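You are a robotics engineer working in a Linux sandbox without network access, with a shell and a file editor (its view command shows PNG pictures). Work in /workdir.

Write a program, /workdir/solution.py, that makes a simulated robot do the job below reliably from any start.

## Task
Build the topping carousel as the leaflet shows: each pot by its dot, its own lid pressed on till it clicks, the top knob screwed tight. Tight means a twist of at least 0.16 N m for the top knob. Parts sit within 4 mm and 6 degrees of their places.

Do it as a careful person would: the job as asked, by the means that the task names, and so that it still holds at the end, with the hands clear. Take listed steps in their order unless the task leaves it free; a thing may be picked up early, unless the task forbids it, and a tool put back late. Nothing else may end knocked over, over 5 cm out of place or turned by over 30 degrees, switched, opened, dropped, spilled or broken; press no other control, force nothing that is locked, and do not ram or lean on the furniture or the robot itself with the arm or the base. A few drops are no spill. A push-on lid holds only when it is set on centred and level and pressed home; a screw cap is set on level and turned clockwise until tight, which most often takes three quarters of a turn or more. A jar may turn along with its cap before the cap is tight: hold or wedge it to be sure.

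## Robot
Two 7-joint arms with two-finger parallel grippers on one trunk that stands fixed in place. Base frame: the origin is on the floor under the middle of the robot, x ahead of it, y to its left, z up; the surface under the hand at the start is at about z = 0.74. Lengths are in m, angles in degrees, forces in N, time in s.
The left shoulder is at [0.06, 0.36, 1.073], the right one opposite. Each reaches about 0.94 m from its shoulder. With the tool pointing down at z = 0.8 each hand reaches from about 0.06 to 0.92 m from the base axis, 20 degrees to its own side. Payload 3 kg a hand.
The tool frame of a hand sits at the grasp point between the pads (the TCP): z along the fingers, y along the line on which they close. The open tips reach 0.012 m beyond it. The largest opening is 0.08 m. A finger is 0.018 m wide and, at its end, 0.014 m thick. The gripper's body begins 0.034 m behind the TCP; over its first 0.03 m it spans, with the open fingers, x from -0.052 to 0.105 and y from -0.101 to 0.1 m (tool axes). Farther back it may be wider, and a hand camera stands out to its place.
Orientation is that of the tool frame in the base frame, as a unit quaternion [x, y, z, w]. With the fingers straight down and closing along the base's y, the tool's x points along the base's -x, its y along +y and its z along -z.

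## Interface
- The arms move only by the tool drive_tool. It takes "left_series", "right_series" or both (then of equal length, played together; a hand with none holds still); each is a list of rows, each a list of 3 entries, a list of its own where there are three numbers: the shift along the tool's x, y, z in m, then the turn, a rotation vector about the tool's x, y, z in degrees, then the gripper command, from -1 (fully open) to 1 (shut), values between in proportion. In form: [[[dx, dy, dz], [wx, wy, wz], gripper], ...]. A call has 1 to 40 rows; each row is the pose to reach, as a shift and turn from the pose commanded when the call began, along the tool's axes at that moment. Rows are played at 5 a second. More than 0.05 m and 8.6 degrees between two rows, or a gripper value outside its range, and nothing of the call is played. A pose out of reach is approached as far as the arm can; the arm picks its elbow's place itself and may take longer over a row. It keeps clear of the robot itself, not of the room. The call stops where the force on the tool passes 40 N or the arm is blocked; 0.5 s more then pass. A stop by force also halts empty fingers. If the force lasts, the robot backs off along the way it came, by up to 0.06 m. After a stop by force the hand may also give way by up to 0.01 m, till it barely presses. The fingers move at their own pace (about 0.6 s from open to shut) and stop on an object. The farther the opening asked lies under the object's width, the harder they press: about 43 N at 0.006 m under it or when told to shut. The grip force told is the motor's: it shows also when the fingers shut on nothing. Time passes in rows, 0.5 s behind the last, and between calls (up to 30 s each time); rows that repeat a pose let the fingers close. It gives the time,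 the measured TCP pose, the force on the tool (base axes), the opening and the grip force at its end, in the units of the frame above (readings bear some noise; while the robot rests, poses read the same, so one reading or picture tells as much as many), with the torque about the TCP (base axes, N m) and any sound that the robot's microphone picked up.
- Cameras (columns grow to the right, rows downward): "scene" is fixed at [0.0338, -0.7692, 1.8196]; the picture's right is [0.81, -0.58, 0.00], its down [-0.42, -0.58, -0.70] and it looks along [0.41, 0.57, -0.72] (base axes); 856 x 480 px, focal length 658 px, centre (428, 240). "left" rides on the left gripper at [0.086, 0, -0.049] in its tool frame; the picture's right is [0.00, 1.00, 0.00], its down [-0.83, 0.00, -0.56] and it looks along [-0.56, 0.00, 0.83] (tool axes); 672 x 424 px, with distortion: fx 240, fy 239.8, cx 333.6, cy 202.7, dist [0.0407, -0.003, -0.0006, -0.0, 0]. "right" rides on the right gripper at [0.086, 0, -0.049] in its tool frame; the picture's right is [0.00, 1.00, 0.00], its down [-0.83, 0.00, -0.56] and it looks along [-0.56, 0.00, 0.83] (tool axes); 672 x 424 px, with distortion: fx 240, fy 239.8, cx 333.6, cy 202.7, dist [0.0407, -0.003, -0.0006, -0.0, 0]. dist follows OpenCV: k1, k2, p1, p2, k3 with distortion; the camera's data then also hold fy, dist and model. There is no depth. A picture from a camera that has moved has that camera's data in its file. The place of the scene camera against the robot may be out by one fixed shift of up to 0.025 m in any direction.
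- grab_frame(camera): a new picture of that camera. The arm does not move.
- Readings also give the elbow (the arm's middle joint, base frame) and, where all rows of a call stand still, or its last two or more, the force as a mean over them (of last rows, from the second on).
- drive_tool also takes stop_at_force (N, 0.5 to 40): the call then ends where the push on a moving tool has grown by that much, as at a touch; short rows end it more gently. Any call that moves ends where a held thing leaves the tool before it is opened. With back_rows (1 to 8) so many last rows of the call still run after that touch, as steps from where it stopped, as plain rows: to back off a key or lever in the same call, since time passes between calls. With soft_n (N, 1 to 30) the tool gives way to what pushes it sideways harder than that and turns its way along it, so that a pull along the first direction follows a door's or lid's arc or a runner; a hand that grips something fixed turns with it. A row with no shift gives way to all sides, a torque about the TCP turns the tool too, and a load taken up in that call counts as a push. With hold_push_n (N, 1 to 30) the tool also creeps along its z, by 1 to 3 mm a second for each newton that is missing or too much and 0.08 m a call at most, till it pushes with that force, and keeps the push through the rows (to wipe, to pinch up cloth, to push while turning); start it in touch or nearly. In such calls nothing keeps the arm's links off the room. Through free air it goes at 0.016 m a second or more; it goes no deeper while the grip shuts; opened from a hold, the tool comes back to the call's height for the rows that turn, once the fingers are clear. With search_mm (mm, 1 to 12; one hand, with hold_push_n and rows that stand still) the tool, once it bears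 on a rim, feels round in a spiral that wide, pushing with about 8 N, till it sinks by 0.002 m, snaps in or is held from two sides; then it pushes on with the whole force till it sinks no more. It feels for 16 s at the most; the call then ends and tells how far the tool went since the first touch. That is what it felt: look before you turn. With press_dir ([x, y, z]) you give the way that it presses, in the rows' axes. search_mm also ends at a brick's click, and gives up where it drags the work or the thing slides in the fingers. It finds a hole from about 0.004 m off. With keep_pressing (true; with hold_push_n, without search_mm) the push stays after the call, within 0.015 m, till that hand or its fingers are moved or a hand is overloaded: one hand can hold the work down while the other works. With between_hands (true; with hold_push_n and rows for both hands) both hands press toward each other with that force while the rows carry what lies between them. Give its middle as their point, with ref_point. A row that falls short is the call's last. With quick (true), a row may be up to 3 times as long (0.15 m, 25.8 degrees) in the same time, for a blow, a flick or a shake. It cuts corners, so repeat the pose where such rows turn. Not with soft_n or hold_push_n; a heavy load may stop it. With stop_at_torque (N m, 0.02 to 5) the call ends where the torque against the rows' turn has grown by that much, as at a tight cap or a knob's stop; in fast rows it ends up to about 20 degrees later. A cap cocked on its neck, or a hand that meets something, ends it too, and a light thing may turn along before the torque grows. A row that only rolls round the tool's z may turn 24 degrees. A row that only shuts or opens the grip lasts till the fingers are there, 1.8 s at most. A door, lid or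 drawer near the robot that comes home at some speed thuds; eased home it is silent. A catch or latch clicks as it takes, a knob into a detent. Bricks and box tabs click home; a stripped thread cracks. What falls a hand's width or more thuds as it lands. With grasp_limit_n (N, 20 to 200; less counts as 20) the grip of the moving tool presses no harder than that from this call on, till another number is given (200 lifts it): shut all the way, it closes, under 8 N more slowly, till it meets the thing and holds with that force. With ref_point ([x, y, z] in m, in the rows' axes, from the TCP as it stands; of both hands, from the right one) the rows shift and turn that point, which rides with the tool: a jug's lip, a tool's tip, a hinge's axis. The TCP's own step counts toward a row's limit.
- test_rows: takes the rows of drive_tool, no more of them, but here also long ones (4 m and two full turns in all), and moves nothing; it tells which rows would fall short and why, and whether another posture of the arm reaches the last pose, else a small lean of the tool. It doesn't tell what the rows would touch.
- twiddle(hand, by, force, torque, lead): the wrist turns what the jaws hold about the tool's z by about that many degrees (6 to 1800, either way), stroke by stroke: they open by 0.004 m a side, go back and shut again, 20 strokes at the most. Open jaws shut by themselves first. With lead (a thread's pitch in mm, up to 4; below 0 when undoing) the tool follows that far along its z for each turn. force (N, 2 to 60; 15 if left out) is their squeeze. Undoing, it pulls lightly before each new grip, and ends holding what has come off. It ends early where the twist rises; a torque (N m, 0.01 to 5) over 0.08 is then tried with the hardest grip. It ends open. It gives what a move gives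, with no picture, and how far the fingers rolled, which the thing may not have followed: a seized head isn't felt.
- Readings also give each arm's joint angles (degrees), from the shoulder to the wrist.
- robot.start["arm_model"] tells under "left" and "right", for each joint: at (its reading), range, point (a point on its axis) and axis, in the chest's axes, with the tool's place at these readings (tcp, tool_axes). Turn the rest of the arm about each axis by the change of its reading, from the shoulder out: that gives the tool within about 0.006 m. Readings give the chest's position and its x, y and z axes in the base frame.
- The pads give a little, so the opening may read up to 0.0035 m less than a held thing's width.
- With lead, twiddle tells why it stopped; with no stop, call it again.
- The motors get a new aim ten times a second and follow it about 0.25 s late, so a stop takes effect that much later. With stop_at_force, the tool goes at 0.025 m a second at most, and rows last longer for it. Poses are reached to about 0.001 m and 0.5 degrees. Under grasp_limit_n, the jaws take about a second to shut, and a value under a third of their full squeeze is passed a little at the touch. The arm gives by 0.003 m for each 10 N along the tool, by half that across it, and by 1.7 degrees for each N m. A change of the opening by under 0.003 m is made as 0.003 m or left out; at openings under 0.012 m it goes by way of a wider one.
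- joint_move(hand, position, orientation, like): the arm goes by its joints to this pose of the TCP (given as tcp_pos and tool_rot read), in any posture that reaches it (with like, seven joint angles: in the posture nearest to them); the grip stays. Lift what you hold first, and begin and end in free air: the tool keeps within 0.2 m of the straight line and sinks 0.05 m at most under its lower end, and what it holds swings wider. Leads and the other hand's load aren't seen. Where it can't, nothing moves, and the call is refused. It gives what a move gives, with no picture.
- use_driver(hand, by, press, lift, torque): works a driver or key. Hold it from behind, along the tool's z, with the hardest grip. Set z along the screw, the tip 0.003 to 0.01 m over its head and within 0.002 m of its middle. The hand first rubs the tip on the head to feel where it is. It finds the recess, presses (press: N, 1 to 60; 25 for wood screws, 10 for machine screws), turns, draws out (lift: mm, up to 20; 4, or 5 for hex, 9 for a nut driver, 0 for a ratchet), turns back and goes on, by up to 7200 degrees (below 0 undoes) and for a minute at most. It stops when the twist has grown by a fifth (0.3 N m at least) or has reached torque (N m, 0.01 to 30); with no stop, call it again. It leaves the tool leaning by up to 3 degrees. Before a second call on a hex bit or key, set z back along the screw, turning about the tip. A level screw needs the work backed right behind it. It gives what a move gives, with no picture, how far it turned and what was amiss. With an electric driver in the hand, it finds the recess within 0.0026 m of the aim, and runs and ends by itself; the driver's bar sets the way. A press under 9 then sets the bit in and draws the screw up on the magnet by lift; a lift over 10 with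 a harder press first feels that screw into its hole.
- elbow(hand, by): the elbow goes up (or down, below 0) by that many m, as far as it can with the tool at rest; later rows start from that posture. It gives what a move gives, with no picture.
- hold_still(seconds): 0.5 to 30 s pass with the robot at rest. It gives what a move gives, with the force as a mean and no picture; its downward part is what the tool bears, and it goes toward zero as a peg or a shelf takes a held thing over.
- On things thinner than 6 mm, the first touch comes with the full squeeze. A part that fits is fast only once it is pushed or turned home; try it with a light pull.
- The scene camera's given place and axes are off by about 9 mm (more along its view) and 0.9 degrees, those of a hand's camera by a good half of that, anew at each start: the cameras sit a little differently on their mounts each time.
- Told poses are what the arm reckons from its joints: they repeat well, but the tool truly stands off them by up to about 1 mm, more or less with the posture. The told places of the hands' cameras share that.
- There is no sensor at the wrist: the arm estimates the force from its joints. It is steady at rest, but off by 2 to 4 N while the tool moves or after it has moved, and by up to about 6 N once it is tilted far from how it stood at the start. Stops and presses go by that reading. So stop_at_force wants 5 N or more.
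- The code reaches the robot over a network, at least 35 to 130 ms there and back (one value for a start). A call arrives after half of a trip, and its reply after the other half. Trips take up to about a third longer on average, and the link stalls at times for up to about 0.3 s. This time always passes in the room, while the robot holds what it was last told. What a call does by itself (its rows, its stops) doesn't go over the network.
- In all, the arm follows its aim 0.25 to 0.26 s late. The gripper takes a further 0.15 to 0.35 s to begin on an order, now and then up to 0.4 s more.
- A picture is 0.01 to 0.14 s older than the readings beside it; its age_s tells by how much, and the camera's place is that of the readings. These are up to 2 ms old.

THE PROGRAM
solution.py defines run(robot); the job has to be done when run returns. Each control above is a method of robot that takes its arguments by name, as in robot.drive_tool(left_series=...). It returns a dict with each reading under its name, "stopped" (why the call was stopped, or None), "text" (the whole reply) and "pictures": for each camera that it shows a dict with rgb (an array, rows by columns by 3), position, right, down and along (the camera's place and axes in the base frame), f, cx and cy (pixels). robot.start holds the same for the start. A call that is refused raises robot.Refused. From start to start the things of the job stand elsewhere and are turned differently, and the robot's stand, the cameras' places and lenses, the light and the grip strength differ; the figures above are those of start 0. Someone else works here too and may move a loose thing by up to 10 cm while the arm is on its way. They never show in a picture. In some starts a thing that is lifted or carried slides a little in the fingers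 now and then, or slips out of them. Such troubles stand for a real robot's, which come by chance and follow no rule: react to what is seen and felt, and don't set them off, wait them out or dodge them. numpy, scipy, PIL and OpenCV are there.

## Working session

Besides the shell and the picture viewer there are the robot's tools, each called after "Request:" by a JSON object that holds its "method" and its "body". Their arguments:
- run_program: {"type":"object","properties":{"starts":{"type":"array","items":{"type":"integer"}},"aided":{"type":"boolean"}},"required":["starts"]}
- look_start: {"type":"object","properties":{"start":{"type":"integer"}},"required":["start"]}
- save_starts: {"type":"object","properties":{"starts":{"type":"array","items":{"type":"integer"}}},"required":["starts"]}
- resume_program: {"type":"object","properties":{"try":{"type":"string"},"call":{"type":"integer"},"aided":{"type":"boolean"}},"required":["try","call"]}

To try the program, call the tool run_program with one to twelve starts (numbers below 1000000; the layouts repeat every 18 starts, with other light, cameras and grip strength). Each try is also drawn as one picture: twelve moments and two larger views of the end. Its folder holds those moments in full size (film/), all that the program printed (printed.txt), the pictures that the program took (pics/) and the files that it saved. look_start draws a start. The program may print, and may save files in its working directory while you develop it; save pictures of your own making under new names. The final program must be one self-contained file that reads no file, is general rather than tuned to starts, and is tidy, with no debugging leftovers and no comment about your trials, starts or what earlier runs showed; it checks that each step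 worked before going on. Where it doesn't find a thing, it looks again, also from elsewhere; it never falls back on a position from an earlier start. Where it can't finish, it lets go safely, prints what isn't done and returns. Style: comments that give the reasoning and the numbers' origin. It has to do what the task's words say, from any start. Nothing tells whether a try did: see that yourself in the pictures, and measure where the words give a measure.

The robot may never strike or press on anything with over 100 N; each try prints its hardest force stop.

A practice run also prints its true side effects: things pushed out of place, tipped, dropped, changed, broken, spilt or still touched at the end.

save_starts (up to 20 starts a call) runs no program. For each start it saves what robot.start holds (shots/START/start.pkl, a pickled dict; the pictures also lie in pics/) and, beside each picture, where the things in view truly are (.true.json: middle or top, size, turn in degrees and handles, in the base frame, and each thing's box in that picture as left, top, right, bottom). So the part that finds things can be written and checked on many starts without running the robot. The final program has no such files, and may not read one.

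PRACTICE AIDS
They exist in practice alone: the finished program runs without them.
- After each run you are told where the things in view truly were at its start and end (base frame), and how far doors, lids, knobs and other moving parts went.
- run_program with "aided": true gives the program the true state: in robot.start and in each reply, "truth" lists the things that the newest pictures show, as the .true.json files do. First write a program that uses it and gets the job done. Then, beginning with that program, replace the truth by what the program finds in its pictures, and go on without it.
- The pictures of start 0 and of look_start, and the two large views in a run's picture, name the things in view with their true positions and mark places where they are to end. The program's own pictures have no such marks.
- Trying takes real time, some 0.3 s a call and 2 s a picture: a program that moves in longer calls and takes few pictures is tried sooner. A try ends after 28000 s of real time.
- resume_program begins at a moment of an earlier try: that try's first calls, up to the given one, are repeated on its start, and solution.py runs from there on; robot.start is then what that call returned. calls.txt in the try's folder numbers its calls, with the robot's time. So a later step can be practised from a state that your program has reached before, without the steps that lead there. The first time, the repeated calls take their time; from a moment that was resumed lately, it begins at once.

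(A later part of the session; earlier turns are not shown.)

Request:
{"method": "run_program", "body": {"starts": [47,49], "aided": true}}

```text
start 47: the program ran to its end; ended at 1405 s after 520 calls; force stops 0; side effects: none; picture: runs/034_start47/film.png
truly, at the start (base frame, m): marble foot middle [0.661, 0.179, 0.829], turned 125.0 degrees; bearing ring middle [0.55, 0.691, 0.746], turned -165.0 degrees; turntable middle [0.606, 0.458, 0.764], turned -90.0 degrees; salsa pot middle [0.603, -0.094, 0.765], turned -90.0 degrees; sour cream pot middle [0.71, -0.021, 0.765], turned 115.0 degrees; guacamole pot middle [0.393, 0.013, 0.761], turned 4.0 degrees; cheese dip pot middle [0.685, -0.094, 0.765], turned -90.0 degrees; pickled onion pot middle [0.603, -0.012, 0.765], turned -90.0 degrees; sweet corn pot middle [0.521, -0.094, 0.765], turned -90.0 degrees; spacer column middle [0.736, 0.721, 0.77], turned 151.0 degrees; bottle tier middle [0.773, 0.44, 0.759], turned -90.0 degrees; red sauce bottle middle [0.772, -0.252, 0.789], turned -176.0 degrees; green sauce bottle middle [0.913, -0.091, 0.785], turned -47.0 degrees; red lid middle [0.51, -0.356, 0.747], turned -81.0 degrees; white lid middle [0.603, -0.176, 0.751], turned -90.0 degrees; green lid middle [0.693, -0.261, 0.751], turned 59.0 degrees
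truly, at the end (base frame, m): marble foot middle [0.661, 0.179, 0.829], turned 125.0 degrees; turntable middle [0.661, 0.179, 0.796], turned -92.0 degrees; salsa pot middle [0.66, 0.091, 0.802], turned -92.0 degrees; sour cream pot middle [0.735, 0.134, 0.802], turned 113.0 degrees; guacamole pot middle [0.739, 0.22, 0.802], turned 1.0 degrees; cheese dip pot middle [0.664, 0.266, 0.802], turned -62.0 degrees; pickled onion pot middle [0.587, 0.225, 0.802], turned -83.0 degrees; sweet corn pot middle [0.585, 0.137, 0.802], turned -94.0 degrees; spacer column middle [0.736, 0.721, 0.77], turned 151.0 degrees; bottle tier middle [0.773, 0.44, 0.759], turned -90.0 degrees; red sauce bottle middle [0.772, -0.252, 0.789], turned -176.0 degrees; green sauce bottle middle [0.913, -0.091, 0.785], turned -47.0 degrees; red lid middle [0.51, -0.356, 0.747], turned -81.0 degrees; white lid middle [0.603, -0.176, 0.751], turned -90.0 degrees; green lid middle [0.693, -0.261, 0.751], turned 59.0 degrees; orange lid middle [0.517, 0.181, 0.747], turned -109.0 degrees
yellow pot: something has been moved
yellow lid: it slipped out of the fingers
Not done: orange lid, green lid, white lid, red lid, spacer, tier, knob, green bottle, red bottle

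start 49: the program ran to its end; ended at 811 s after 315 calls; force stops 0; side effects: none; picture: runs/034_start49/film.png
truly, at the start (base frame, m): marble foot middle [0.657, 0.184, 0.829], turned -70.0 degrees; bearing ring middle [0.816, 0.598, 0.75], turned -90.0 degrees; turntable middle [0.656, 0.458, 0.764], turned -90.0 degrees; salsa pot middle [0.653, -0.094, 0.765], turned -90.0 degrees; sour cream pot middle [0.746, 0.004, 0.765], turned -117.0 degrees; guacamole pot middle [0.382, 0.069, 0.761], turned -45.0 degrees; cheese dip pot middle [0.735, -0.094, 0.765], turned -90.0 degrees; pickled onion pot middle [0.653, -0.012, 0.765], turned -90.0 degrees; sweet corn pot middle [0.571, -0.094, 0.765], turned -90.0 degrees; spacer column middle [0.413, 0.531, 0.77], turned -12.0 degrees; bottle tier middle [0.823, 0.44, 0.759], turned -90.0 degrees; red sauce bottle middle [0.572, -0.027, 0.789], turned -161.0 degrees; green sauce bottle middle [0.811, -0.07, 0.789], turned 123.0 degrees; red lid middle [0.438, -0.359, 0.747], turned 178.0 degrees; white lid middle [0.653, -0.176, 0.751], turned -90.0 degrees; green lid middle [0.809, -0.248, 0.751], turned -90.0 degrees
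truly, at the end (base frame, m): marble foot middle [0.657, 0.184, 0.829], turned -70.0 degrees; turntable middle [0.657, 0.184, 0.796], turned -91.0 degrees; salsa pot middle [0.655, 0.097, 0.802], turned -90.0 degrees; sour cream pot middle [0.732, 0.14, 0.802], turned -117.0 degrees; guacamole pot middle [0.734, 0.226, 0.802], turned -45.0 degrees; cheese dip pot middle [0.658, 0.27, 0.802], turned 150.0 degrees; pickled onion pot middle [0.582, 0.229, 0.802], turned -170.0 degrees; sweet corn pot middle [0.581, 0.141, 0.802], turned -21.0 degrees; spacer column middle [0.413, 0.531, 0.77], turned -12.0 degrees; bottle tier middle [0.823, 0.44, 0.759], turned -90.0 degrees; red sauce bottle middle [0.572, -0.027, 0.789], turned -161.0 degrees; green sauce bottle middle [0.811, -0.07, 0.789], turned 123.0 degrees; red lid middle [0.438, -0.359, 0.747], turned 178.0 degrees; white lid middle [0.653, -0.176, 0.751], turned -90.0 degrees; green lid middle [0.809, -0.248, 0.751], turned -90.0 degrees; orange lid middle [0.571, -0.176, 0.751], turned -90.0 degrees
Not done: yellow lid, purple lid, orange lid, green lid, white lid, red lid, spacer, tier, knob, green bottle, red bottle
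```

```bash
cd /workdir/runs; grep -A34 "TUCKED" 034_start49/notes.txt | grep -v "trial\|route" | cut -c1-200 | head -5;  grep -A140 "TUCKED" 034_start49/notes.txt | grep -v "trial\|route" | cut -c1-200 | sed -n 8,34p; grep "drag\|fallen\|TUCK\|TROUBLE\|stand up" 034_start4[79]/notes.txt | cut -c1-150
```

```text
167  376.3 TUCKED yellow lid
167  376.3 ===== yellow lid find
167  376.3 find yellow lid
168  381.8     mv r goal [ 0.33 -0.55  1.15] -20/0 err [-1.  -0.6 -1.6] F [-0.1 -2.1  0.6] w 0 j [ 104   50 -150  144   23   82  -39]  
169  388.5 straighten right [-34.2, -42.0, -0.5, 145.0, -0.7, 77.2, -14.6]
174  401.0     mv l goal [0.5209 0.1925 1.0117] -172/-15 err [0.4 0.2 0.4] F [-0.5  0.3  0. ] w 0.0802 j [  11  -11   10  144  -10   34 -144]  
175  401.0 confirm turntable [0.6574 0.1843 0.776 ] [ 0.1 -1.3 -0. ] yaw 89.2 tilt 0.0 e 0.68 c 0.91
175  401.0 dots 11.6 0 11.6
175  401.0 found yellow lid [0.5217 0.1858 0.7395] 4.192e-17 0.5559
175  401.0 fallen yellow lid [0.5217 0.1858 0.7391] [0. 0. 1.] tilt 0 m 0.248
175  401.0 ===== yellow lid _advance_tuck
175  401.0 drag yellow lid left [-1.  0.  0.] 0 20 3.449
176  410.5     mv l goal [0.5039 0.1869 0.847 ] -26/15 err [ 0.5 -0.   0.3] F [-0.7  0.4  0.8] w 0 j [ 18  12   4 151   7   3 -11]  
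177  412.5     mv l goal [0.5008 0.1859 0.7854] 0/20 err [ 0.1 -0.2 -0.5] F [ 0.2  0.2 -0.2] w 0 j [ 43  26 -14 149  19 -13  12]  
178  415.8     mv l goal [0.5008 0.1859 0.7654] -0/20 err [ 0.3 -0.7  3.7] F [-0.3  0.3  0.3] w 0 j [ 41  29 -12 148  18 -15  13] stop_at_f=6 stopped in row 14 (left hand): touch
179  419.0     mv l goal [0.4408 0.1859 0.7691] -0/20 err [-0.2 -0.2  0.1] F [-1.   0.5  0.1] w 0 j [ 44  26  -9 157  21 -21  15] stop_at_f=15 
180  420.4     mv l goal [0.4408 0.1859 0.8441] -0/20 err [ 0.5 -0.2 -0.2] F [ 0.4  0.3 -0.5] w 0 j [ 79  13 -40 160  39  -7   0]  
180  420.4 ===== yellow lid find
180  420.4 find yellow lid
181  425.5     mv l goal [0.33 0.47 1.15] 0/0 err [ 0.3 -0.6  0.4] F [-1.1 -1.3 -0.1] w 0 j [ 117   58 -152  148   24   87  -48]  
182  431.1 straighten left [-22.7, -49.9, 0.4, 149.5, 0.4, 80.4, -22.4]
183  435.4     mv l goal [0.4631 0.1765 1.0074] 9/-10 err [ 0.1 -0.1 -0. ] F [-0.6 -0.1 -1.4] w 0.0794 j [-13 -11  35 137  12  61  23]  
185  439.9     mv l goal [0.5158 0.2237 1.0117] -81/-15 err [-0.2 -0.4 -0.2] F [-0.4 -1.7 -0.4] w 0.0794 j [-10  -4  30 131 -12  61 -53]  
187  444.3     mv l goal [0.5597 0.1917 1.0117] -171/-15 err [-0.1 -0.4 -0.1] F [-0.5 -1.4  0. ] w 0.0794 j [  -3   -5   23  137  -10   34 -143]  
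188  444.3 confirm turntable [0.6572 0.1844 0.776 ] [-0.1  0.1 -0. ] yaw 89.2 tilt 0.0 e 0.71 c 0.92
188  444.3 dots 13.6 0 13.6
188  444.3 found yellow lid [0.5206 0.1867 0.7395] 2.435e-16 0.4977
188  444.3 fallen yellow lid [0.5206 0.1867 0.7393] [0. 0. 1.] tilt 0 m 0.233
188  444.3 ===== yellow lid _advance_tuck
188  444.3 drag yellow lid left [-1.  0.  0.] -10 20 3.397
189  453.2     mv l goal [0.5073 0.1882 0.8491] -30/16 err [-0.4 -0.2  0.7] F [-0.7  0.8  0. ] w 0 j [  9  12  12 151   4   3 -13]  
190  455.0     mv l goal [0.4998 0.1877 0.7854] -10/20 err [-0.5 -0.1 -0.5] F [-0.3 -0.2  0.3] w 0 j [ 33  25  -7 151  10 -15   7]  
034_start47/notes.txt: 68  151.1 TROUBLE yellow pot something has been moved
034_start47/notes.txt: 77  172.7 fallen yellow pot [ 0.5186 -0.0205  0.7436] [0. 0. 1.] tilt 0 m 0.277
034_start47/notes.txt:177  393.9 TUCKED yellow lid
034_start47/notes.txt:185  418.1 fallen yellow lid [0.5252 0.1762 0.7392] [0. 0. 1.] tilt 0 m 0.258
034_start47/notes.txt:185  418.1 drag yellow lid left [-1.  0.  0.] 0 20 3.05
034_start47/notes.txt:198  464.2 fallen yellow lid [0.5227 0.1763 0.7388] [0. 0. 1.] tilt 0 m 0.231
034_start47/notes.txt:198  464.2 drag yellow lid left [-1.  0.  0.] -10 20 3.004
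034_start47/notes.txt:210  496.3 fallen yellow lid [0.5214 0.1761 0.7389] [0. 0. 1.] tilt 0 m 0.239
034_start47/notes.txt:210  496.3 drag yellow lid left [-0.9659 -0.2588  0.    ] -10 20 2.919
034_start47/notes.txt:224  540.9 fallen yellow lid [0.5204 0.1767 0.739 ] [0. 0. 1.] tilt 0 m 0.230
034_start47/notes.txt:224  540.9 drag yellow lid left [-1.  0.  0.] -10 20 3.083
034_start47/notes.txt:236  573.6 fallen yellow lid [0.5193 0.1765 0.7388] [0. 0. 1.] tilt 0 m 0.225
034_start47/notes.txt:236  573.6 drag yellow lid left [-1.  0.  0.] 0 0 4.797
034_start47/notes.txt:250  616.9 fallen yellow lid [0.518  0.1766 0.7384] [0. 0. 1.] tilt 0 m 0.240
034_start47/notes.txt:250  616.9 drag yellow lid left [-1.  0.  0.] 0 0 4.812
034_start47/notes.txt:262  649.8 fallen yellow lid [0.5162 0.1763 0.739 ] [0. 0. 1.] tilt 0 m 0.261
034_start47/notes.txt:262  649.8 drag yellow lid left [-1.  0.  0.] 0 0 3.485
034_start47/notes.txt:274  682.3 fallen yellow lid [0.5161 0.1761 0.7383] [0. 0. 1.] tilt 0 m 0.269
034_start47/notes.txt:274  682.3 drag yellow lid left [-0.9659 -0.2588  0.    ] 0 0 3.393
034_start47/notes.txt:286  716.0 fallen yellow lid [0.5133 0.1756 0.7381] [0. 0. 1.] tilt 0 m 0.272
034_start47/notes.txt:296  742.6 TROUBLE yellow lid it slipped out of the fingers
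034_start47/notes.txt:305  764.0 fallen yellow lid [0.5061 0.168  0.7381] [0. 0. 1.] tilt 0 m 0.260
034_start47/notes.txt:367  892.0 TUCKED orange lid
034_start47/notes.txt:375  912.5 fallen orange lid [0.5334 0.1798 0.7402] [0. 0. 1.] tilt 0 m 0.234
034_start47/notes.txt:375  912.5 drag orange lid left [-1.  0.  0.] 0 20 4.693
034_start47/notes.txt:388  959.8 fallen orange lid [0.5311 0.1801 0.7397] [0. 0. 1.] tilt 0 m 0.209
034_start47/notes.txt:388  959.8 drag orange lid left [-1.  0.  0.] 0 20 4.812
034_start47/notes.txt:401 1007.2 fallen orange lid [0.53   0.1802 0.7391] [0. 0. 1.] tilt 0 m 0.207
034_start47/notes.txt:401 1007.2 drag orange lid left [-1.  0.  0.] 0 20 3.399
034_start47/notes.txt:414 1055.9 fallen orange lid [0.5275 0.1799 0.7397] [0. 0. 1.] tilt 0 m 0.202
034_start47/notes.txt:414 1055.9 drag orange lid left [-1.  0.  0.] 0 20 3.51
034_start47/notes.txt:427 1104.2 fallen orange lid [0.5263 0.1803 0.7393] [0. 0. 1.] tilt 0 m 0.221
034_start47/notes.txt:427 1104.2 drag orange lid left [-1.  0.  0.] -10 20 3.465
034_start47/notes.txt:439 1137.1 fallen orange lid [0.5255 0.1801 0.7385] [0. 0. 1.] tilt 0 m 0.202
034_start47/notes.txt:439 1137.1 drag orange lid left [-1.  0.  0.] 0 20 3.122
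034_start47/notes.txt:453 1181.1 fallen orange lid [0.5245 0.1799 0.7389] [0. 0. 1.] tilt 0 m 0.236
034_start47/notes.txt:453 1181.1 drag orange lid left [-1.  0.  0.] 0 20 3.169
034_start47/notes.txt:466 1229.6 fallen orange lid [0.5236 0.1797 0.74  ] [0. 0. 1.] tilt 0 m 0.233
034_start47/notes.txt:466 1229.6 drag orange lid left [-1.  0.  0.] 0 20 3.208
034_start47/notes.txt:479 1277.1 fallen orange lid [0.5215 0.1802 0.7385] [0. 0. 1.] tilt 0 m 0.231
034_start47/notes.txt:479 1277.1 drag orange lid left [-1.  0.  0.] -10 20 3.146
034_start47/notes.txt:491 1310.8 fallen orange lid [0.5202 0.1799 0.7384] [0. 0. 1.] tilt 0 m 0.211
034_start47/notes.txt:491 1310.8 drag orange lid left [-1.  0.  0.] -10 20 3.186
034_start47/notes.txt:505 1356.6 fallen orange lid [0.5188 0.1796 0.7393] [0. 0. 1.] tilt 0 m 0.230
034_start47/notes.txt:505 1356.6 drag orange lid left [-1.  0.  0.] -10 20 3.236
034_start47/notes.txt:517 1389.4 fallen orange lid [0.5172 0.1797 0.7386] [0. 0. 1.] tilt 0 m 0.244
034_start49/notes.txt:167  376.3 TUCKED yellow lid
034_start49/notes.txt:175  401.0 fallen yellow lid [0.5217 0.1858 0.7391] [0. 0. 1.] tilt 0 m 0.248
034_start49/notes.txt:175  401.0 drag yellow lid left [-1.  0.  0.] 0 20 3.449
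034_start49/notes.txt:188  444.3 fallen yellow lid [0.5206 0.1867 0.7393] [0. 0. 1.] tilt 0 m 0.233
034_start49/notes.txt:188  444.3 drag yellow lid left [-1.  0.  0.] -10 20 3.397
034_start49/notes.txt:200  477.0 fallen yellow lid [0.5213 0.1868 0.7403] [0. 0. 1.] tilt 0 m 0.228
034_start49/notes.txt:200  477.0 drag yellow lid left [-1.  0.  0.] -10 20 3.358
034_start49/notes.txt:214  521.1 fallen yellow lid [0.518  0.187  0.7383] [0. 0. 1.] tilt 0 m 0.251
034_start49/notes.txt:214  521.1 drag yellow lid left [-1.  0.  0.] -10 20 3.526
034_start49/notes.txt:226  553.8 fallen yellow lid [0.5191 0.1873 0.7402] [0. 0. 1.] tilt 0 m 0.231
034_start49/notes.txt:226  553.8 drag yellow lid left [-1.  0.  0.] -10 20 3.478
034_start49/notes.txt:240  598.0 fallen yellow lid [0.5157 0.1857 0.7386] [0. 0. 1.] tilt 0 m 0.227
034_start49/notes.txt:240  598.0 drag yellow lid left [-1.  0.  0.] 0 0 4.898
034_start49/notes.txt:252  631.6 fallen yellow lid [0.5156 0.1863 0.7381] [0. 0. 1.] tilt 0 m 0.236
034_start49/notes.txt:252  631.6 drag yellow lid left [-1.  0.  0.] 0 0 4.902
034_start49/notes.txt:264  665.1 fallen yellow lid [0.5137 0.1859 0.7385] [0. 0. 1.] tilt 0 m 0.237
034_start49/notes.txt:264  665.1 drag yellow lid left [-1.  0.  0.] 0 0 3.579
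034_start49/notes.txt:276  698.2 fallen yellow lid [0.5129 0.186  0.7391] [0. 0. 1.] tilt 0 m 0.235
034_start49/notes.txt:276  698.2 drag yellow lid left [-1.  0.  0.] 0 0 3.59
034_start49/notes.txt:289  737.6 fallen yellow lid [0.5125 0.1858 0.7389] [0. 0. 1.] tilt 0 m 0.224
034_start49/notes.txt:289  737.6 drag yellow lid left [-1.  0.  0.] 0 0 3.595
034_start49/notes.txt:301  769.5 fallen yellow lid [0.5119 0.1856 0.7387] [0. 0. 1.] tilt 0 m 0.248
034_start49/notes.txt:301  769.5 drag yellow lid left [-1.  0.  0.] 0 0 3.603
034_start49/notes.txt:313  801.0 fallen yellow lid [0.51   0.1855 0.7384] [0. 0. 1.] tilt 0 m 0.259
```

```bash
cd /workdir; wc -l dev/src/*; cat dev/build.py; cat dev/src/60_job*
```

```text
    73 dev/src/10_head.py
   212 dev/src/20_shapes.py
   432 dev/src/30_vision.py
   230 dev/src/40_arm.py
   361 dev/src/50_table.py
   668 dev/src/60_job.py
  1976 total
import glob,sys,re
src=''.join(open(f).read() for f in sorted(glob.glob('/workdir/dev/src/[0-9]*.py')))
dev=src+open('/workdir/dev/debug.py').read()
open('/workdir/dev/built.py','w').write(dev)
if __name__=='__main__':
    final=''.join(l for l in src.splitlines(True) if '# DBG' not in l)
    open('/workdir/solution.py','w').write(final if 'final' in sys.argv else dev+(open('/workdir/dev/faults.py').read() if 'faults' in sys.argv else ''))
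    compile(final,'f','exec'); print(len(final.splitlines()),'lines')
# ---------------------------------------------------------------------------- the job

LOOK_HEIGHT = 1.1        # at this height the hand is clear of everything on the table
HOVER = 0.075            # from this far above a grip the camera sees the part past the fingers
TIGHT = 0.35             # N m: the 0.16 asked, and twice the scatter of the arm's estimate
DRAG = 0.06              # so far a hemmed-in thing is drawn at a time, about its own width
TRIES = 12
YAWS = np.arange(-230.0, 231, YAW_STEP)        # all that the last joint allows

# Pitches at which a part can be put in its place, best first. The spindle stands 0.155 m out of
# the foot, so for the low parts the hand leans and lets it pass between palm and camera.
PITCHES = {"ring": (-40,), "turntable": (-40,), "spacer": (-40,), "knob": (0,), "tier": (0, 15, 30),
           "pot": (0, -15, 15, 30), "lid": (0, -15, 15), "bottle": (0, 20, 30, 42)}
TABLE_PITCHES = (0, 20, -20, 30, -35, 42, -48)
SHALLOWS = (0, 0.6, 1)
LEAN_RANGE = (-68, 22)   # beyond these pitches the hand meets the table before a low part does
SPINDLE_ROOM = 0.095     # so much of the spindle may stand above the TCP of the leaning hand

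# Where to try a seat next, in steps of about its play. A picture tells least about the distance
# along the camera's view, the first axis here.
NUDGES = ((0, 0, 0), (-1, 0, 0), (1, 0, 0), (0, 1, 0), (0, -1, 0), (-2, 0, 0), (-1.3, 1.3, 0), (-1.3, -1.3, 0), (2, 0, 0))

Grip = collections.namedtuple("Grip", "arm yaw pitch shallow end_yaw")


def stand_off(load, pitch):
    """How high the TCP is when the load (points in the tool frame) is down, or the hand nearly."""
    up = tool_rotation(0, pitch)[2]
    return max(-(load @ up).min(), 0.004 - (BODY @ up).min())


def cheapest_lanes(tolls, stride, lane):
    """The way through rows of tolls, from middle lane to middle lane, that costs the least."""
    lanes = np.arange(tolls.shape[1])
    change = abs(lanes - lanes[:, None])
    length = np.where(change <= 2, np.hypot(stride, lane * change), np.inf)
    total, sources = np.where(lanes == lanes.mean(), 0, np.inf), []
    for behind, ahead in itertools.pairwise(tolls):
        options = total + length * (behind + ahead[:, None])
        sources.append(options.argmin(1))
        total = options.min(1)
    way = [len(lanes) // 2]
    for source in sources[::-1]:
        way.append(source[way[-1]])
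    return total[way[0]], way[::-1]


class Job:
    def __init__(self, robot):
        self.table = Table()
        self.arms = [Arm(robot, "left"), Arm(robot, "right")]
        self.tried = collections.defaultdict(list)     # the grips used on each part so far
        self.came_from = []                    # where the held part stood, if on the ground

    # ------------------------------------------------------------------------ getting about

    def route(self, arm, start, goal):
        """Poses between two others that clear everything.

        A load is carried low and round other things rather than over them, so that it
        comes to little harm should it slip.
        """
        table, stride = self.table, 0.022 if arm.held else 0.04
        relief = table.relief([arm.held]).widened(BERTH)
        relief.heights = np.max([relief.heights, table.ground.heights, table.rims.heights], 0)
        count = int(max(apart(start, goal) / stride, np.linalg.norm((goal - start)[3:]) / 7)) + 2
        along = np.linspace(0, 1, count)
        # A short way with a wide turn may need the hand to draw in, rather than to step aside.
        across = bearing(goal - start) + 90 if apart(start, goal) > 0.15 else bearing(goal[:3] - arm.chain.shoulder)
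        aside = np.outer(0.02 * np.arange(-12, 13), [*heading(across), 0, 0])
        ways = []
        for turning in ((0, 1), (0, 0.6), (0.4, 1)):       # turn all the way, early or late
            share = np.column_stack([along] * 3 + [ramp(along, *turning)] * 2)
            poses = ((start + share * (goal - start))[:, None] + aside).reshape(-1, 5)
            strain, points = arm.body(poses, max(arm.width, arm.opening))
            climb = (relief.at(points) + BERTH - points[..., 2]).max(1)
            if arm.held:
                fall = poses[:, 2] + climb - stand_off(arm.load(), start[4]) - TABLE_Z
                tolls = 1 + 40 * fall + 2 * (relief.at(poses) > TABLE_Z + 0.006) + 100 * (table.inland(poses) < 0.05)
            else:
                climb = np.maximum(climb, 0)
                tolls = 1 + 10 * climb
            tolls += 30 * ramp(strain, 1, 5) + 300 * ramp(table.off_walls(points), BERTH, 0)
            poses[:, 2] += climb
            cost, lanes = cheapest_lanes(tolls.reshape(count, -1), max(apart(start, goal) / count, 0.01), 0.02)
            ways.append((cost, poses.reshape(count, -1, 5)[np.arange(count), lanes]))
            if cost < 2.1 * max(apart(start, goal), 0.01 * count):     # nothing is in the way
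                break
        way = min(ways, key=lambda entry: entry[0])[1]
        way[[0, -1], 2] = np.maximum(way[[0, -1], 2], [start[2], goal[2]])
        # Each height holds for the neighbouring poses too, and is reached by a slope.
        steps = np.maximum(abs(np.arange(count) - np.arange(count)[:, None]) - 1, 0)
        way[:, 2] = (way[:, 2] - 1.2 * stride * steps).max(1)
        note("route", arm.side, "cost %.2f top %.3f low %.3f aside %.2f n %d" % (min(w[0] for w in ways), way[:, 2].max(), way[:, 2].min(), abs((way[:, :2] - start[:2]) @ aside[-1, :2]).max() / 0.24, count))  # DBG
        return way

    def travel(self, arm, place, yaw, pitch, opening=None):
        start, goal = np.array([*arm.aim, *arm.angles()]), np.array([*place, yaw, pitch])
        way = self.route(arm, start, goal)
        if opening is not None and arm.aim[2] < way[0, 2] - 0.002:     # get clear before the jaws move
            arm.move(way[0, :3], rest=1)
        # The arm rounds corners, so it rests for a row at the top of a climb or descent.
        arm.move(place, yaw, pitch, opening, 0.035 if arm.held else 0.048, rest=1, via=[way[0], *way, way[-1]])

    def park(self, arm):
        """Draw a hand back to its own side, out of the other arm's way."""
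        place, yaw = PARKING[arm.side]
        if not arm.parked:
            try:
                self.travel(arm, place, yaw, 0)
            except Trouble:
                arm.rise(max(0, LOOK_HEIGHT - arm.aim[2]))
            if abs(arm.joints[2]) > 10 or apart(arm.aim, place) > 0.01:
                arm.straighten(place, yaw)
            arm.parked = True

    def take_turn(self, arm):
        """Park the other hand, and this one too if its elbow has wandered far."""
        for other in self.arms:
            if other is not arm or abs(arm.joints[2]) > 40:
                self.park(other)

    def view_from(self, arm, eye, yaw, pitch):
        """Take a picture with the camera about there; a view cut short is still a view."""
        with contextlib.suppress(Trouble):
            self.travel(arm, eye - tool_rotation(yaw, pitch) @ arm.camera.eye_in_tool, yaw, pitch, OPEN)
        return arm.look()

    def view_of(self, arm, place, distance, yaw, pitch):
        """A picture with this place in its middle, from nearby if the arm can't get just there."""
        eye = place - distance * tool_rotation(yaw, pitch) @ arm.camera.axes_in_tool[:, 2]
        inward = -heading(bearing(eye - arm.chain.shoulder))
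        eyes = eye + np.array([back * inward + rise * UP for rise in (0, 0.05, 0.1, 0.15)
                               for back in (0, 0.05, -0.05, 0.1, -0.1, 0.15, 0.2, 0.25, 0.3)])
        tcps = eyes - tool_rotation(yaw, pitch) @ arm.camera.eye_in_tool
        strain, gaps = self.table.judge(arm, np.c_[tcps - 0.03 * UP, [[yaw, pitch]] * len(tcps)], OPEN)
        cost = np.linalg.norm(eyes - eye, axis=1) + 0.03 * strain + (gaps < BERTH)
        return self.view_from(arm, eyes[cost.argmin()], yaw, pitch) if cost.min() < 1 else arm.look()

    # ------------------------------------------------------------------------ finding things

    def overview(self, arm):
        """Three pictures from high over the arm's half of the table. The fingers hide one
        side of each, so the camera faces three ways."""
        self.take_turn(arm)
        side = arm.chain.sense
        middle = 0.42 if side > 0 else -0.15
        return [self.view_from(arm, np.array([x, middle + side * y, z]), -side * yaw, pitch)
                for x, y, z, yaw, pitch in ((0.52, -0.02, 1.25, 0, -28), (0.62, 0.03, 1.22, 85, -25),
                                            (0.72, -0.1, 1.2, 160, -30))]

    def calibrate(self, arm, anchor):
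        """Learn a camera's tint and seat from views of one large part, and return the views."""
        side, camera = arm.chain.sense, arm.camera
        for _ in range(3):
            camera.forget()
            views = self.overview(arm)
            camera.balance(views)
            self.table.search(views, [anchor])
            if anchor.pos is None:
                continue
            # Close views at other leans tell the camera's shift from its turn.
            sight = anchor.pos + [0, 0 if side > 0 else -0.12, 0.02]
            views += [self.view_of(arm, sight + offset * heading(90 - side * yaw), distance, -side * yaw, pitch)
                      for offset, distance, yaw, pitch in ((0.04, 0.33, 130, -5), (-0.04, 0.3, 70, -38),
                                                           (0.05, 0.33, 30, 5), (-0.05, 0.3, -25, -20))]
            for reaches in ((12, 9, 6, 4), (3, 2, 1.5)):
                adjust(views, [anchor], (0.02, 0.02, 0.002, 0, 0, 5), (), reaches, camera)
            note("seat", arm.side, camera.shift * 1000, Rotation.from_matrix(camera.turn).as_rotvec(degrees=True), np.round([evidence([v], anchor)[0] for v in views], 2))  # DBG
            # If a view disagrees, the part was moved between the pictures.
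            if all(evidence([view], anchor)[0] > 0.3 for view in views if anchor.in_plain_view(view, ())):
                camera.doubt = 0.003
                for view in views:
                    view.refresh()
                return views
        raise Trouble(f"the {anchor.name} is not to be made out")

    def survey(self):
        """Look over the table with each hand, calibrate both cameras and find every part."""
        table, (left, right) = self.table, self.arms
        for arm in self.arms:
            arm.move(at_height(arm.aim, max(arm.aim[2], LOOK_HEIGHT)))
        views = self.calibrate(right, table["foot"]) + self.calibrate(left, table["turntable"])
        table.read_dots(views)
        table.first_yaw = table["turntable"].yaw
        table.read_room(views)
        table.search(views, [thing for thing in table.things if thing.pos is None])
        # With many flat parts on known levels in the fit, the cameras' seats come out better.
        for arm in self.arms:
            own = [view for view in views if view.camera is arm.camera]
            flat = [thing for thing in table.known() if thing.kind not in ("knob", "spacer", "bottle")
                    and min(apart(view.eye, thing.pos) for view in own) < 0.25]
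            for thing in flat:
                thing.pos[2] = table.level(thing.pos)
            adjust(own, flat, (0.004, 0.004, 0, 0, 0, 5), table.known(), (2.5, 2, 1.5, 1.5), arm.camera)
            arm.camera.doubt = 0.0005
            note("seat", arm.side, arm.camera.shift * 1000, Rotation.from_matrix(arm.camera.turn).as_rotvec(degrees=True))  # DBG

    def look_at(self, place):
        """Pictures of a place from three sides, by the nearer hand."""
        arm = min(self.arms, key=lambda arm: apart(arm.chain.shoulder, place))
        self.take_turn(arm)
        facing, side = bearing(place - arm.chain.shoulder), arm.chain.sense
        return [self.view_of(arm, at_height(place, TABLE_Z + 0.03), 0.33, facing - side * yaw, pitch)
                for yaw, pitch in ((-30, -10), (60, -15), (150, -15))]

    def find(self, thing):
        """Look for a thing where it was last known, then over the whole table."""
        note("find", thing.name)  # DBG
        table, was_done = self.table, thing.done
        if thing.kind == "foot":
            if not table.confirm_base(self.look_at(thing.pos)):
                raise Trouble("the carousel is not to be made out")
            return
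        thing.done, best = False, (LIKELY, None, thing.rot)
        for afar in (thing.pos is None, True):
            if afar:
                table.search_fallen([view for arm in self.arms for view in self.overview(arm)], thing)
            place = (table.base() if thing.pos is None else thing).pos
            views = self.look_at(place)
            if apart(place, table.base().pos) < 0.2 and thing.kind != "turntable":
                table.confirm_base(views)
            merit = table.search_fallen(views, thing)
            for view in views:
                table.watch(view, [thing])
            if merit > best[0]:
                best = merit, thing.pos, thing.rot
            if merit > SURE:                   # a weaker match counts only if the table has no better
                break
        _, thing.pos, thing.rot = best
        thing.doubted = False
        if thing.pos is None:
            raise Trouble("it is nowhere to be seen")
        # A part that has dropped into its seat can stay, unless it has to click or be screwed.
        may_stay = was_done or thing.kind not in ("lid", "knob")
        if may_stay and table.is_due(thing) and table.seated(thing):
            table.settle(thing)

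    # ------------------------------------------------------------------------ choosing a grip

    def costs(self, arm, tcps, yaws, pitch, width, skip, hover=HOVER):
        """For each yaw, how awkward it is to come down to a pose (infinite: impossible)."""
        poses = np.c_[tcps + np.zeros((len(yaws), 3)), yaws, np.full(len(yaws), pitch)]
        strain, gaps = self.table.judge(arm, poses, width + CLEARANCE, skip)
        strain += arm.chain.solve(poses[:, :3] + hover * UP, yaws, tool_rotation(yaws, pitch))[0]
        return 0.75 * strain + np.where(gaps > 0, 6 * ramp(gaps, BERTH, 0) ** 2, np.inf)

    def taking(self, thing, arm, yaws, pitch, shallow):
        """The costs of taking a thing. Grips like those that have failed on it cost more."""
< truncated lines 266-388 >
...0015, stop_at_force=6)
                arm.move(arm.aim + DRAG * way, step=0.005, stop_at_force=15)
                arm.rise(HOVER)
                return True
        return False

    def make_room(self, thing):
        """Move the loose neighbour that most likely keeps the hands from a thing or its seat,
        or else the thing itself."""
        places = thing.pos, self.table.seat(thing)[1]
        near = [(min(apart(other.pos, place) for place in places) - other.top + TABLE_Z, other)
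                for other in self.table.known() if not other.done and other is not thing]
        for gap, other in sorted(near, key=lambda entry: entry[0]):
            if gap < 0.1 and (self.stand_up if other.tilt > 8 else self.move_aside)(other, places):
                return
        if not self.drag_out(thing):
            thing.doubted = True
            raise Trouble("no hand could get at it")

    def advance(self, thing):
        """Take a part one step nearer to its seat: upright, then within one hand's reach, then home."""
        for other in self.table.known():
            self.table.rest(other)
        if self.table.overhung(thing) and self.drag_out(thing):
            return
        if thing.tilt > 8:
            if not self.stand_up(thing):
                self.make_room(thing)
        elif grip := self.grip_to_seat(thing):
            self.pick(thing, grip)
            self.place(thing, grip)
            self.inspect(thing, grip.arm)
        elif not self.move_aside(thing):
            self.make_room(thing)

    # ------------------------------------------------------------------------ handling

    def pick(self, thing, grip):
        arm, table = grip.arm, self.table
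        self.tried[thing.name].append(grip)
        self.take_turn(arm)
        thing.doubted = True                   # should the way there fail, it gets a fresh look
        self.travel(arm, thing.grip_point(*grip[1:4]) + HOVER * UP, grip.yaw, grip.pitch, thing.width + CLEARANCE)
        # A second look follows with the fingertips just over the thing, as it may be moved meanwhile.
        for span, height in ((0.012, thing.top + 0.022), (0.004, 0)):
            view = arm.look()
            table.watch(view, [thing])
            thing.doubted = not table.confirm([view], thing, span)
            if any(other.doubted and apart(other.pos, thing.pos) < 0.25 for other in table.known()):
                raise Trouble("something has been moved")
            if height and thing.kind == "lid" and shows_other_face(view, thing, table.known()):
                thing.turn_over()
                raise Trouble("it lies the other way round")
            table.rest(thing)
            point = thing.grip_point(*grip[1:4])
            if arm.move(at_height(point, max(point[2], height)), step=0.005, rest=1, stop_at_force=7):
                if arm.tcp[2] > point[2] + 0.003:      # a touch any lower is a tray's rim
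                    thing.doubted = True
                    raise Trouble("the hand met something on the way down")
                arm.move(arm.tcp + 0.0015 * UP)
        arm.move(opening=0, rest=3)
        if abs(arm.width - thing.width) > (0.003 if thing.tilt < 8 else 0.005):
            thing.doubted = True
            raise Trouble("the fingers did not close on it")
        # The jaws centre it along their line.
        thing.pos = thing.pos + arm.tool[:, 1] * ((arm.tcp - point) @ arm.tool[:, 1])
        self.came_from = [at_height(thing.pos, table.level(thing.pos))] * bool(thing.plumb and thing.pos[2] < TABLE_Z + 0.01)
        arm.take(thing)
        arm.heard = ""

    def remeasure(self, arm, view):
        """See how the held thing lies in the fingers, and return the pitch that sets it upright.

        It can slide in the pads' plane, turn about the closing line, and roll between the pads as
        they shut. What it seems to be off along that line is the camera's error, which the seat
        in the same picture shares.
        """
        thing, (yaw, pitch) = arm.held, arm.angles()
        before = thing.pos, thing.rot
        spin = 6 * (thing.kind in FLAT)
        align([view], thing, 0.0045, (), range(-spin, spin + 1, 2), np.arange(-0.018, 0.004, 0.0015), 0.0015)
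        adjust([view], [thing], (0.004, 0.002, 0.004, 0, 5, spin), yaw=yaw)
        edges = evidence([view], thing)[0]
        lean = np.degrees(np.arcsin(thing.rot[:, 2] @ heading(yaw)))
        note("in hand", thing.name, ((thing.pos - before[0]) @ about_z(yaw) * 1000).round(1), "lean %.1f e %.2f" % (lean, edges))  # DBG
        # A thing that has slid far may have tipped as well, so it has to match clearly.
        slid = np.linalg.norm(thing.pos - before[0]) > 0.008 or arm.width < arm.span - 0.003
        # Pitching the hand makes up for a lean, except for the knob, which is turned about the tool's z.
        if edges < SEEN + 0.2 * slid or abs(lean) > (3.5 if thing.kind == "knob" else 12):
            thing.pos, thing.rot, thing.doubted = *before, True
            raise Trouble("it does not lie in the fingers as it should")
        if abs(lean) < 2 or thing.kind == "knob":      # within the fit's scatter
            thing.rot, lean = about_z(thing.yaw), 0
        arm.take(thing)
        return pitch + lean

    def set_down(self, arm, spot, yaw, pitch):
        thing, down = arm.held, spot + stand_off(arm.load(), pitch) * UP
        self.travel(arm, down + BERTH * UP, yaw, pitch)
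        arm.move(down - (0.002 + SAG * thing.doubted) * UP, step=0.0015, stop_at_force=6)
        arm.let_go()
        upright = thing.tilt < 35 and not thing.doubted
        if upright:
            thing.pos, thing.rot = at_height(thing.pos, spot[2]), about_z(thing.yaw)
        arm.rise(HOVER)
        thing.doubted = not (upright and abs(pitch) < 45 and self.table.confirm([arm.look()], thing, 0.012))

    def line_up(self, thing, grip):
        """Carry the held thing over its seat, measure both there, and bring it down to the mouth."""
        arm, table = grip.arm, self.table
        yaw, pitch = grip.end_yaw, grip.pitch
        for _ in range(3):
            guide, seat, _ = table.seat(thing)
            over = at_height(seat, self.hover_height(thing))
            self.travel(arm, arm.tcp_for(over, tool_rotation(yaw, pitch)), yaw, pitch)
            view = arm.look()
            pitch = self.remeasure(arm, view)
            if thing.kind == "turntable":      # it hides the foot, last seen just before
                break
            if not table.confirm_base([view]):
                table["foot"].doubted = True
                raise Trouble("the carousel is not where it was")
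            if guide is not table.base() and not table.confirm([view], guide, 0.005):
                guide.doubted = True
                raise Trouble(f"the {guide.name} is not in its place")
            if apart(table.seat(thing)[1], seat) < 0.012:
                break
        _, seat, mouth = table.seat(thing)
        if thing.kind == "tier":
            yaw += wrap(*table.turn_due(thing))
        table["foot"].doubted = True           # should what follows fail, it gets a fresh look
        if arm.move(arm.tcp_for(at_height(seat, mouth + 0.008), tool_rotation(yaw, pitch)), yaw, pitch,
                    step=0.005, rest=1, stop_at_force=7):
            raise Trouble("something is in the way")

    def place(self, thing, grip):
        """Put the held thing in its seat, and let go of it."""
        arm, table = grip.arm, self.table
        # A knob that is on its stud already stays there: lifted, it might take the carousel along.
        if thing.kind != "knob" or apart(thing.pos, table["foot"].pos) > 0.006:
            self.line_up(thing, grip)
        _, seat, mouth = table.seat(thing)
        if thing.kind == "knob":
            self.screw_on(arm, seat)
        else:
            if thing.kind in STACK:
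                self.thread(arm, self.release_height(thing))
            else:
                self.sink(arm, seat, mouth)
            if thing.kind == "lid":
                self.press(arm, seat)
            arm.let_go()
        table["foot"].doubted = False
        thing.pos = seat
        table.settle(thing)

    def feel_for_bore(self, arm):
        arm.move(rest=1, hold_push_n=10, search_mm=4, press_dir=(-UP @ arm.aim_tool).tolist())

    def thread(self, arm, depth):
        """Slide the held part down the spindle. It may stand on the tip, and it may catch where
        the stud widens into the shaft, 0.013 m lower."""
        thing, past = arm.held, SPINDLE_TIP - 0.02
        for _ in range(3):
            if thing.pos[2] < past + 0.002 or not arm.lower(past):
                break
            self.feel_for_bore(arm)
        if thing.pos[2] > past + 0.002:
            raise Trouble("it did not go onto the spindle")
        for _ in range(4):                     # the bore has 0.3 mm of play and rubs on the way
            if thing.pos[2] > depth + 0.008:
                arm.lower(depth + 0.005, step=0.004, force=14)
        if thing.pos[2] > depth + 0.015:
            raise Trouble("it sticks on the spindle")
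        if thing.pos[2] > depth + 0.001:
            arm.lower(depth - 0.002 * (thing.kind in ("spacer", "tier")))

    def sink(self, arm, seat, mouth):
        """Lower the held thing into its seat. If it lands on the rim, lift it and try a little
        to the side: rubbing round would only spin the turntable."""
        thing = arm.held
        for offset in 0.0016 * np.array(NUDGES) @ about_z(arm.angles()[0]).T:
            if offset.any():
                arm.move(arm.tcp_for(at_height(seat + offset, mouth + 0.004)), step=0.003, rest=1)
            arm.lower(seat[2] - 0.004)
            if thing.pos[2] < (seat[2] + mouth) / 2:
                return
            arm.rise(0.005)
        raise Trouble("it did not go into its seat")

    def press(self, arm, seat):
        """Most lids snap home between 14 and 20 N. A call is cut off at 40 N, and the arm
        gives by 0.003 m for each 10 N, so the aim lies well below the seat."""
        for push, below in ((25, 0.016), (32, 0.02)):
            if "snap" not in arm.heard:
                arm.lower(seat[2] - below, step=0.001, force=max(5, push - max(3, arm.force[2])))
        if "snap" not in arm.heard:
            raise Trouble("it did not click")

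    def screw_on(self, arm, seat):
        """Set the knob on the stud and turn it till it is tight."""
        knob = arm.held
        if knob.pos[2] > SPINDLE_TIP + 0.004:
            arm.lower(SPINDLE_TIP - 0.008, step=0.001, force=5)
            if knob.pos[2] > SPINDLE_TIP - 0.002:
                self.feel_for_bore(arm)
        arm.held, knob.doubted, stops = None, True, 0
        # The thread takes six turns. One stop may be a false reading, so it takes two.
        for _ in range(10):
            stops += arm.twiddle(720, TIGHT)
            if stops == 2:
                knob.doubted = False
                return
            # The hand lags behind the sinking knob, so the open jaws go down to where it ends.
            arm.move(at_height(arm.aim, seat[2] + knob.shape.grip[0]), pitch=0, step=0.003, stop_at_force=10)
        raise Trouble("it did not come tight")

    def inspect(self, thing, arm):
        """Draw the hand up and see whether the thing sits where it belongs. If one picture
        leaves doubt, the thing is looked at from all round before the next step."""
        table = self.table
        arm.rise(max(HOVER, SPINDLE_TIP + 0.03 - arm.aim[2] if thing.kind in STACK else 0))
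        view = arm.look()
        table.confirm_base([view])
        table.watch(view, [thing])
        aside, lean = (0.001, 0) if thing.kind in STACK else (0.002, 3)
        slack = aside, aside, 0.004, lean, lean, table.slack(thing)[5]
        if table.confirm([view], thing, 0.0015, slack, lifts=np.arange(0, 0.012, 0.002)) and table.seated(thing):
            table.settle(thing)
        else:
            thing.doubted = True
        if thing.kind == "knob":  # DBG
            table.confirm([view], table["tier"], 0.003, turns=range(-20, 21, 2)); table.seated(table["tier"])  # DBG

    def put_back(self, arm):
        """Set the held thing on the table, where it came from if that can be done."""
        thing = arm.held
        if apart(thing.pos, self.table["foot"].pos) < 0.1:
            with contextlib.suppress(Trouble):     # straight up and out of its seat
                arm.rise(max(0, self.hover_height(thing) - thing.pos[2]))
        for spot in self.came_from + self.table.free_spots(thing, (0.45, thing.pos[1])):
            if arm.held and (landing := self.landing(arm, thing, arm.load(), *arm.angles(), [spot])):
                with contextlib.suppress(Trouble):
                    self.set_down(arm, *landing, arm.angles()[1])
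        if arm.held:                           # there is no way to a free spot: down where it is
            with contextlib.suppress(Trouble):
                arm.lower(TABLE_Z, step=0.003)
            thing.doubted = True
            arm.let_go()

    def recover(self):
        """Leave both hands empty and raised."""
        for arm in self.arms:
            with contextlib.suppress(Trouble):
                if arm.held:
                    self.put_back(arm)
                if not arm.parked:
                    arm.move(opening=min(OPEN, max(arm.opening, arm.width + CLEARANCE)), rest=2)
                    arm.rise(max(0, 0.96 - arm.aim[2]))

    def build(self):
        """Work through the leaflet. Each round first finds whatever has gone from its place."""
        self.survey()
        table, rounds = self.table, collections.Counter()
        for thing in table.things:
            thing.doubted = thing.pos is None
        while True:
            thing = (next((thing for thing in table.things[::-1] if thing.doubted), None)
                     or next((table[name] for name in ORDER if not table[name].done), None))
            if thing is None:
                return
            step = self.find if thing.doubted or thing.pos is None else self.advance
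            # A part that is out of sight gets three searches of the whole table.
            rounds[thing, step] += 1 if thing.pos is not None else TRIES / 3
            if rounds[thing, step] > TRIES:
                return
            note("=====", thing.name, step.__name__)  # DBG
            try:
                step(thing)
            except Trouble as trouble:
                print(f"{thing.name}: {trouble}")
                note("TROUBLE", thing.name, trouble)  # DBG
                self.recover()


def run(robot):
    job = Job(robot)
    try:
        job.build()
    except Trouble as trouble:
        print(trouble)
    for arm in job.arms:
        with contextlib.suppress(Trouble):
            job.park(arm)
    missing = [name for name in ORDER if not job.table[name].done]
    print("Not done: " + ", ".join(missing) if missing else "The carousel is built.")
    return job  # DBG
```

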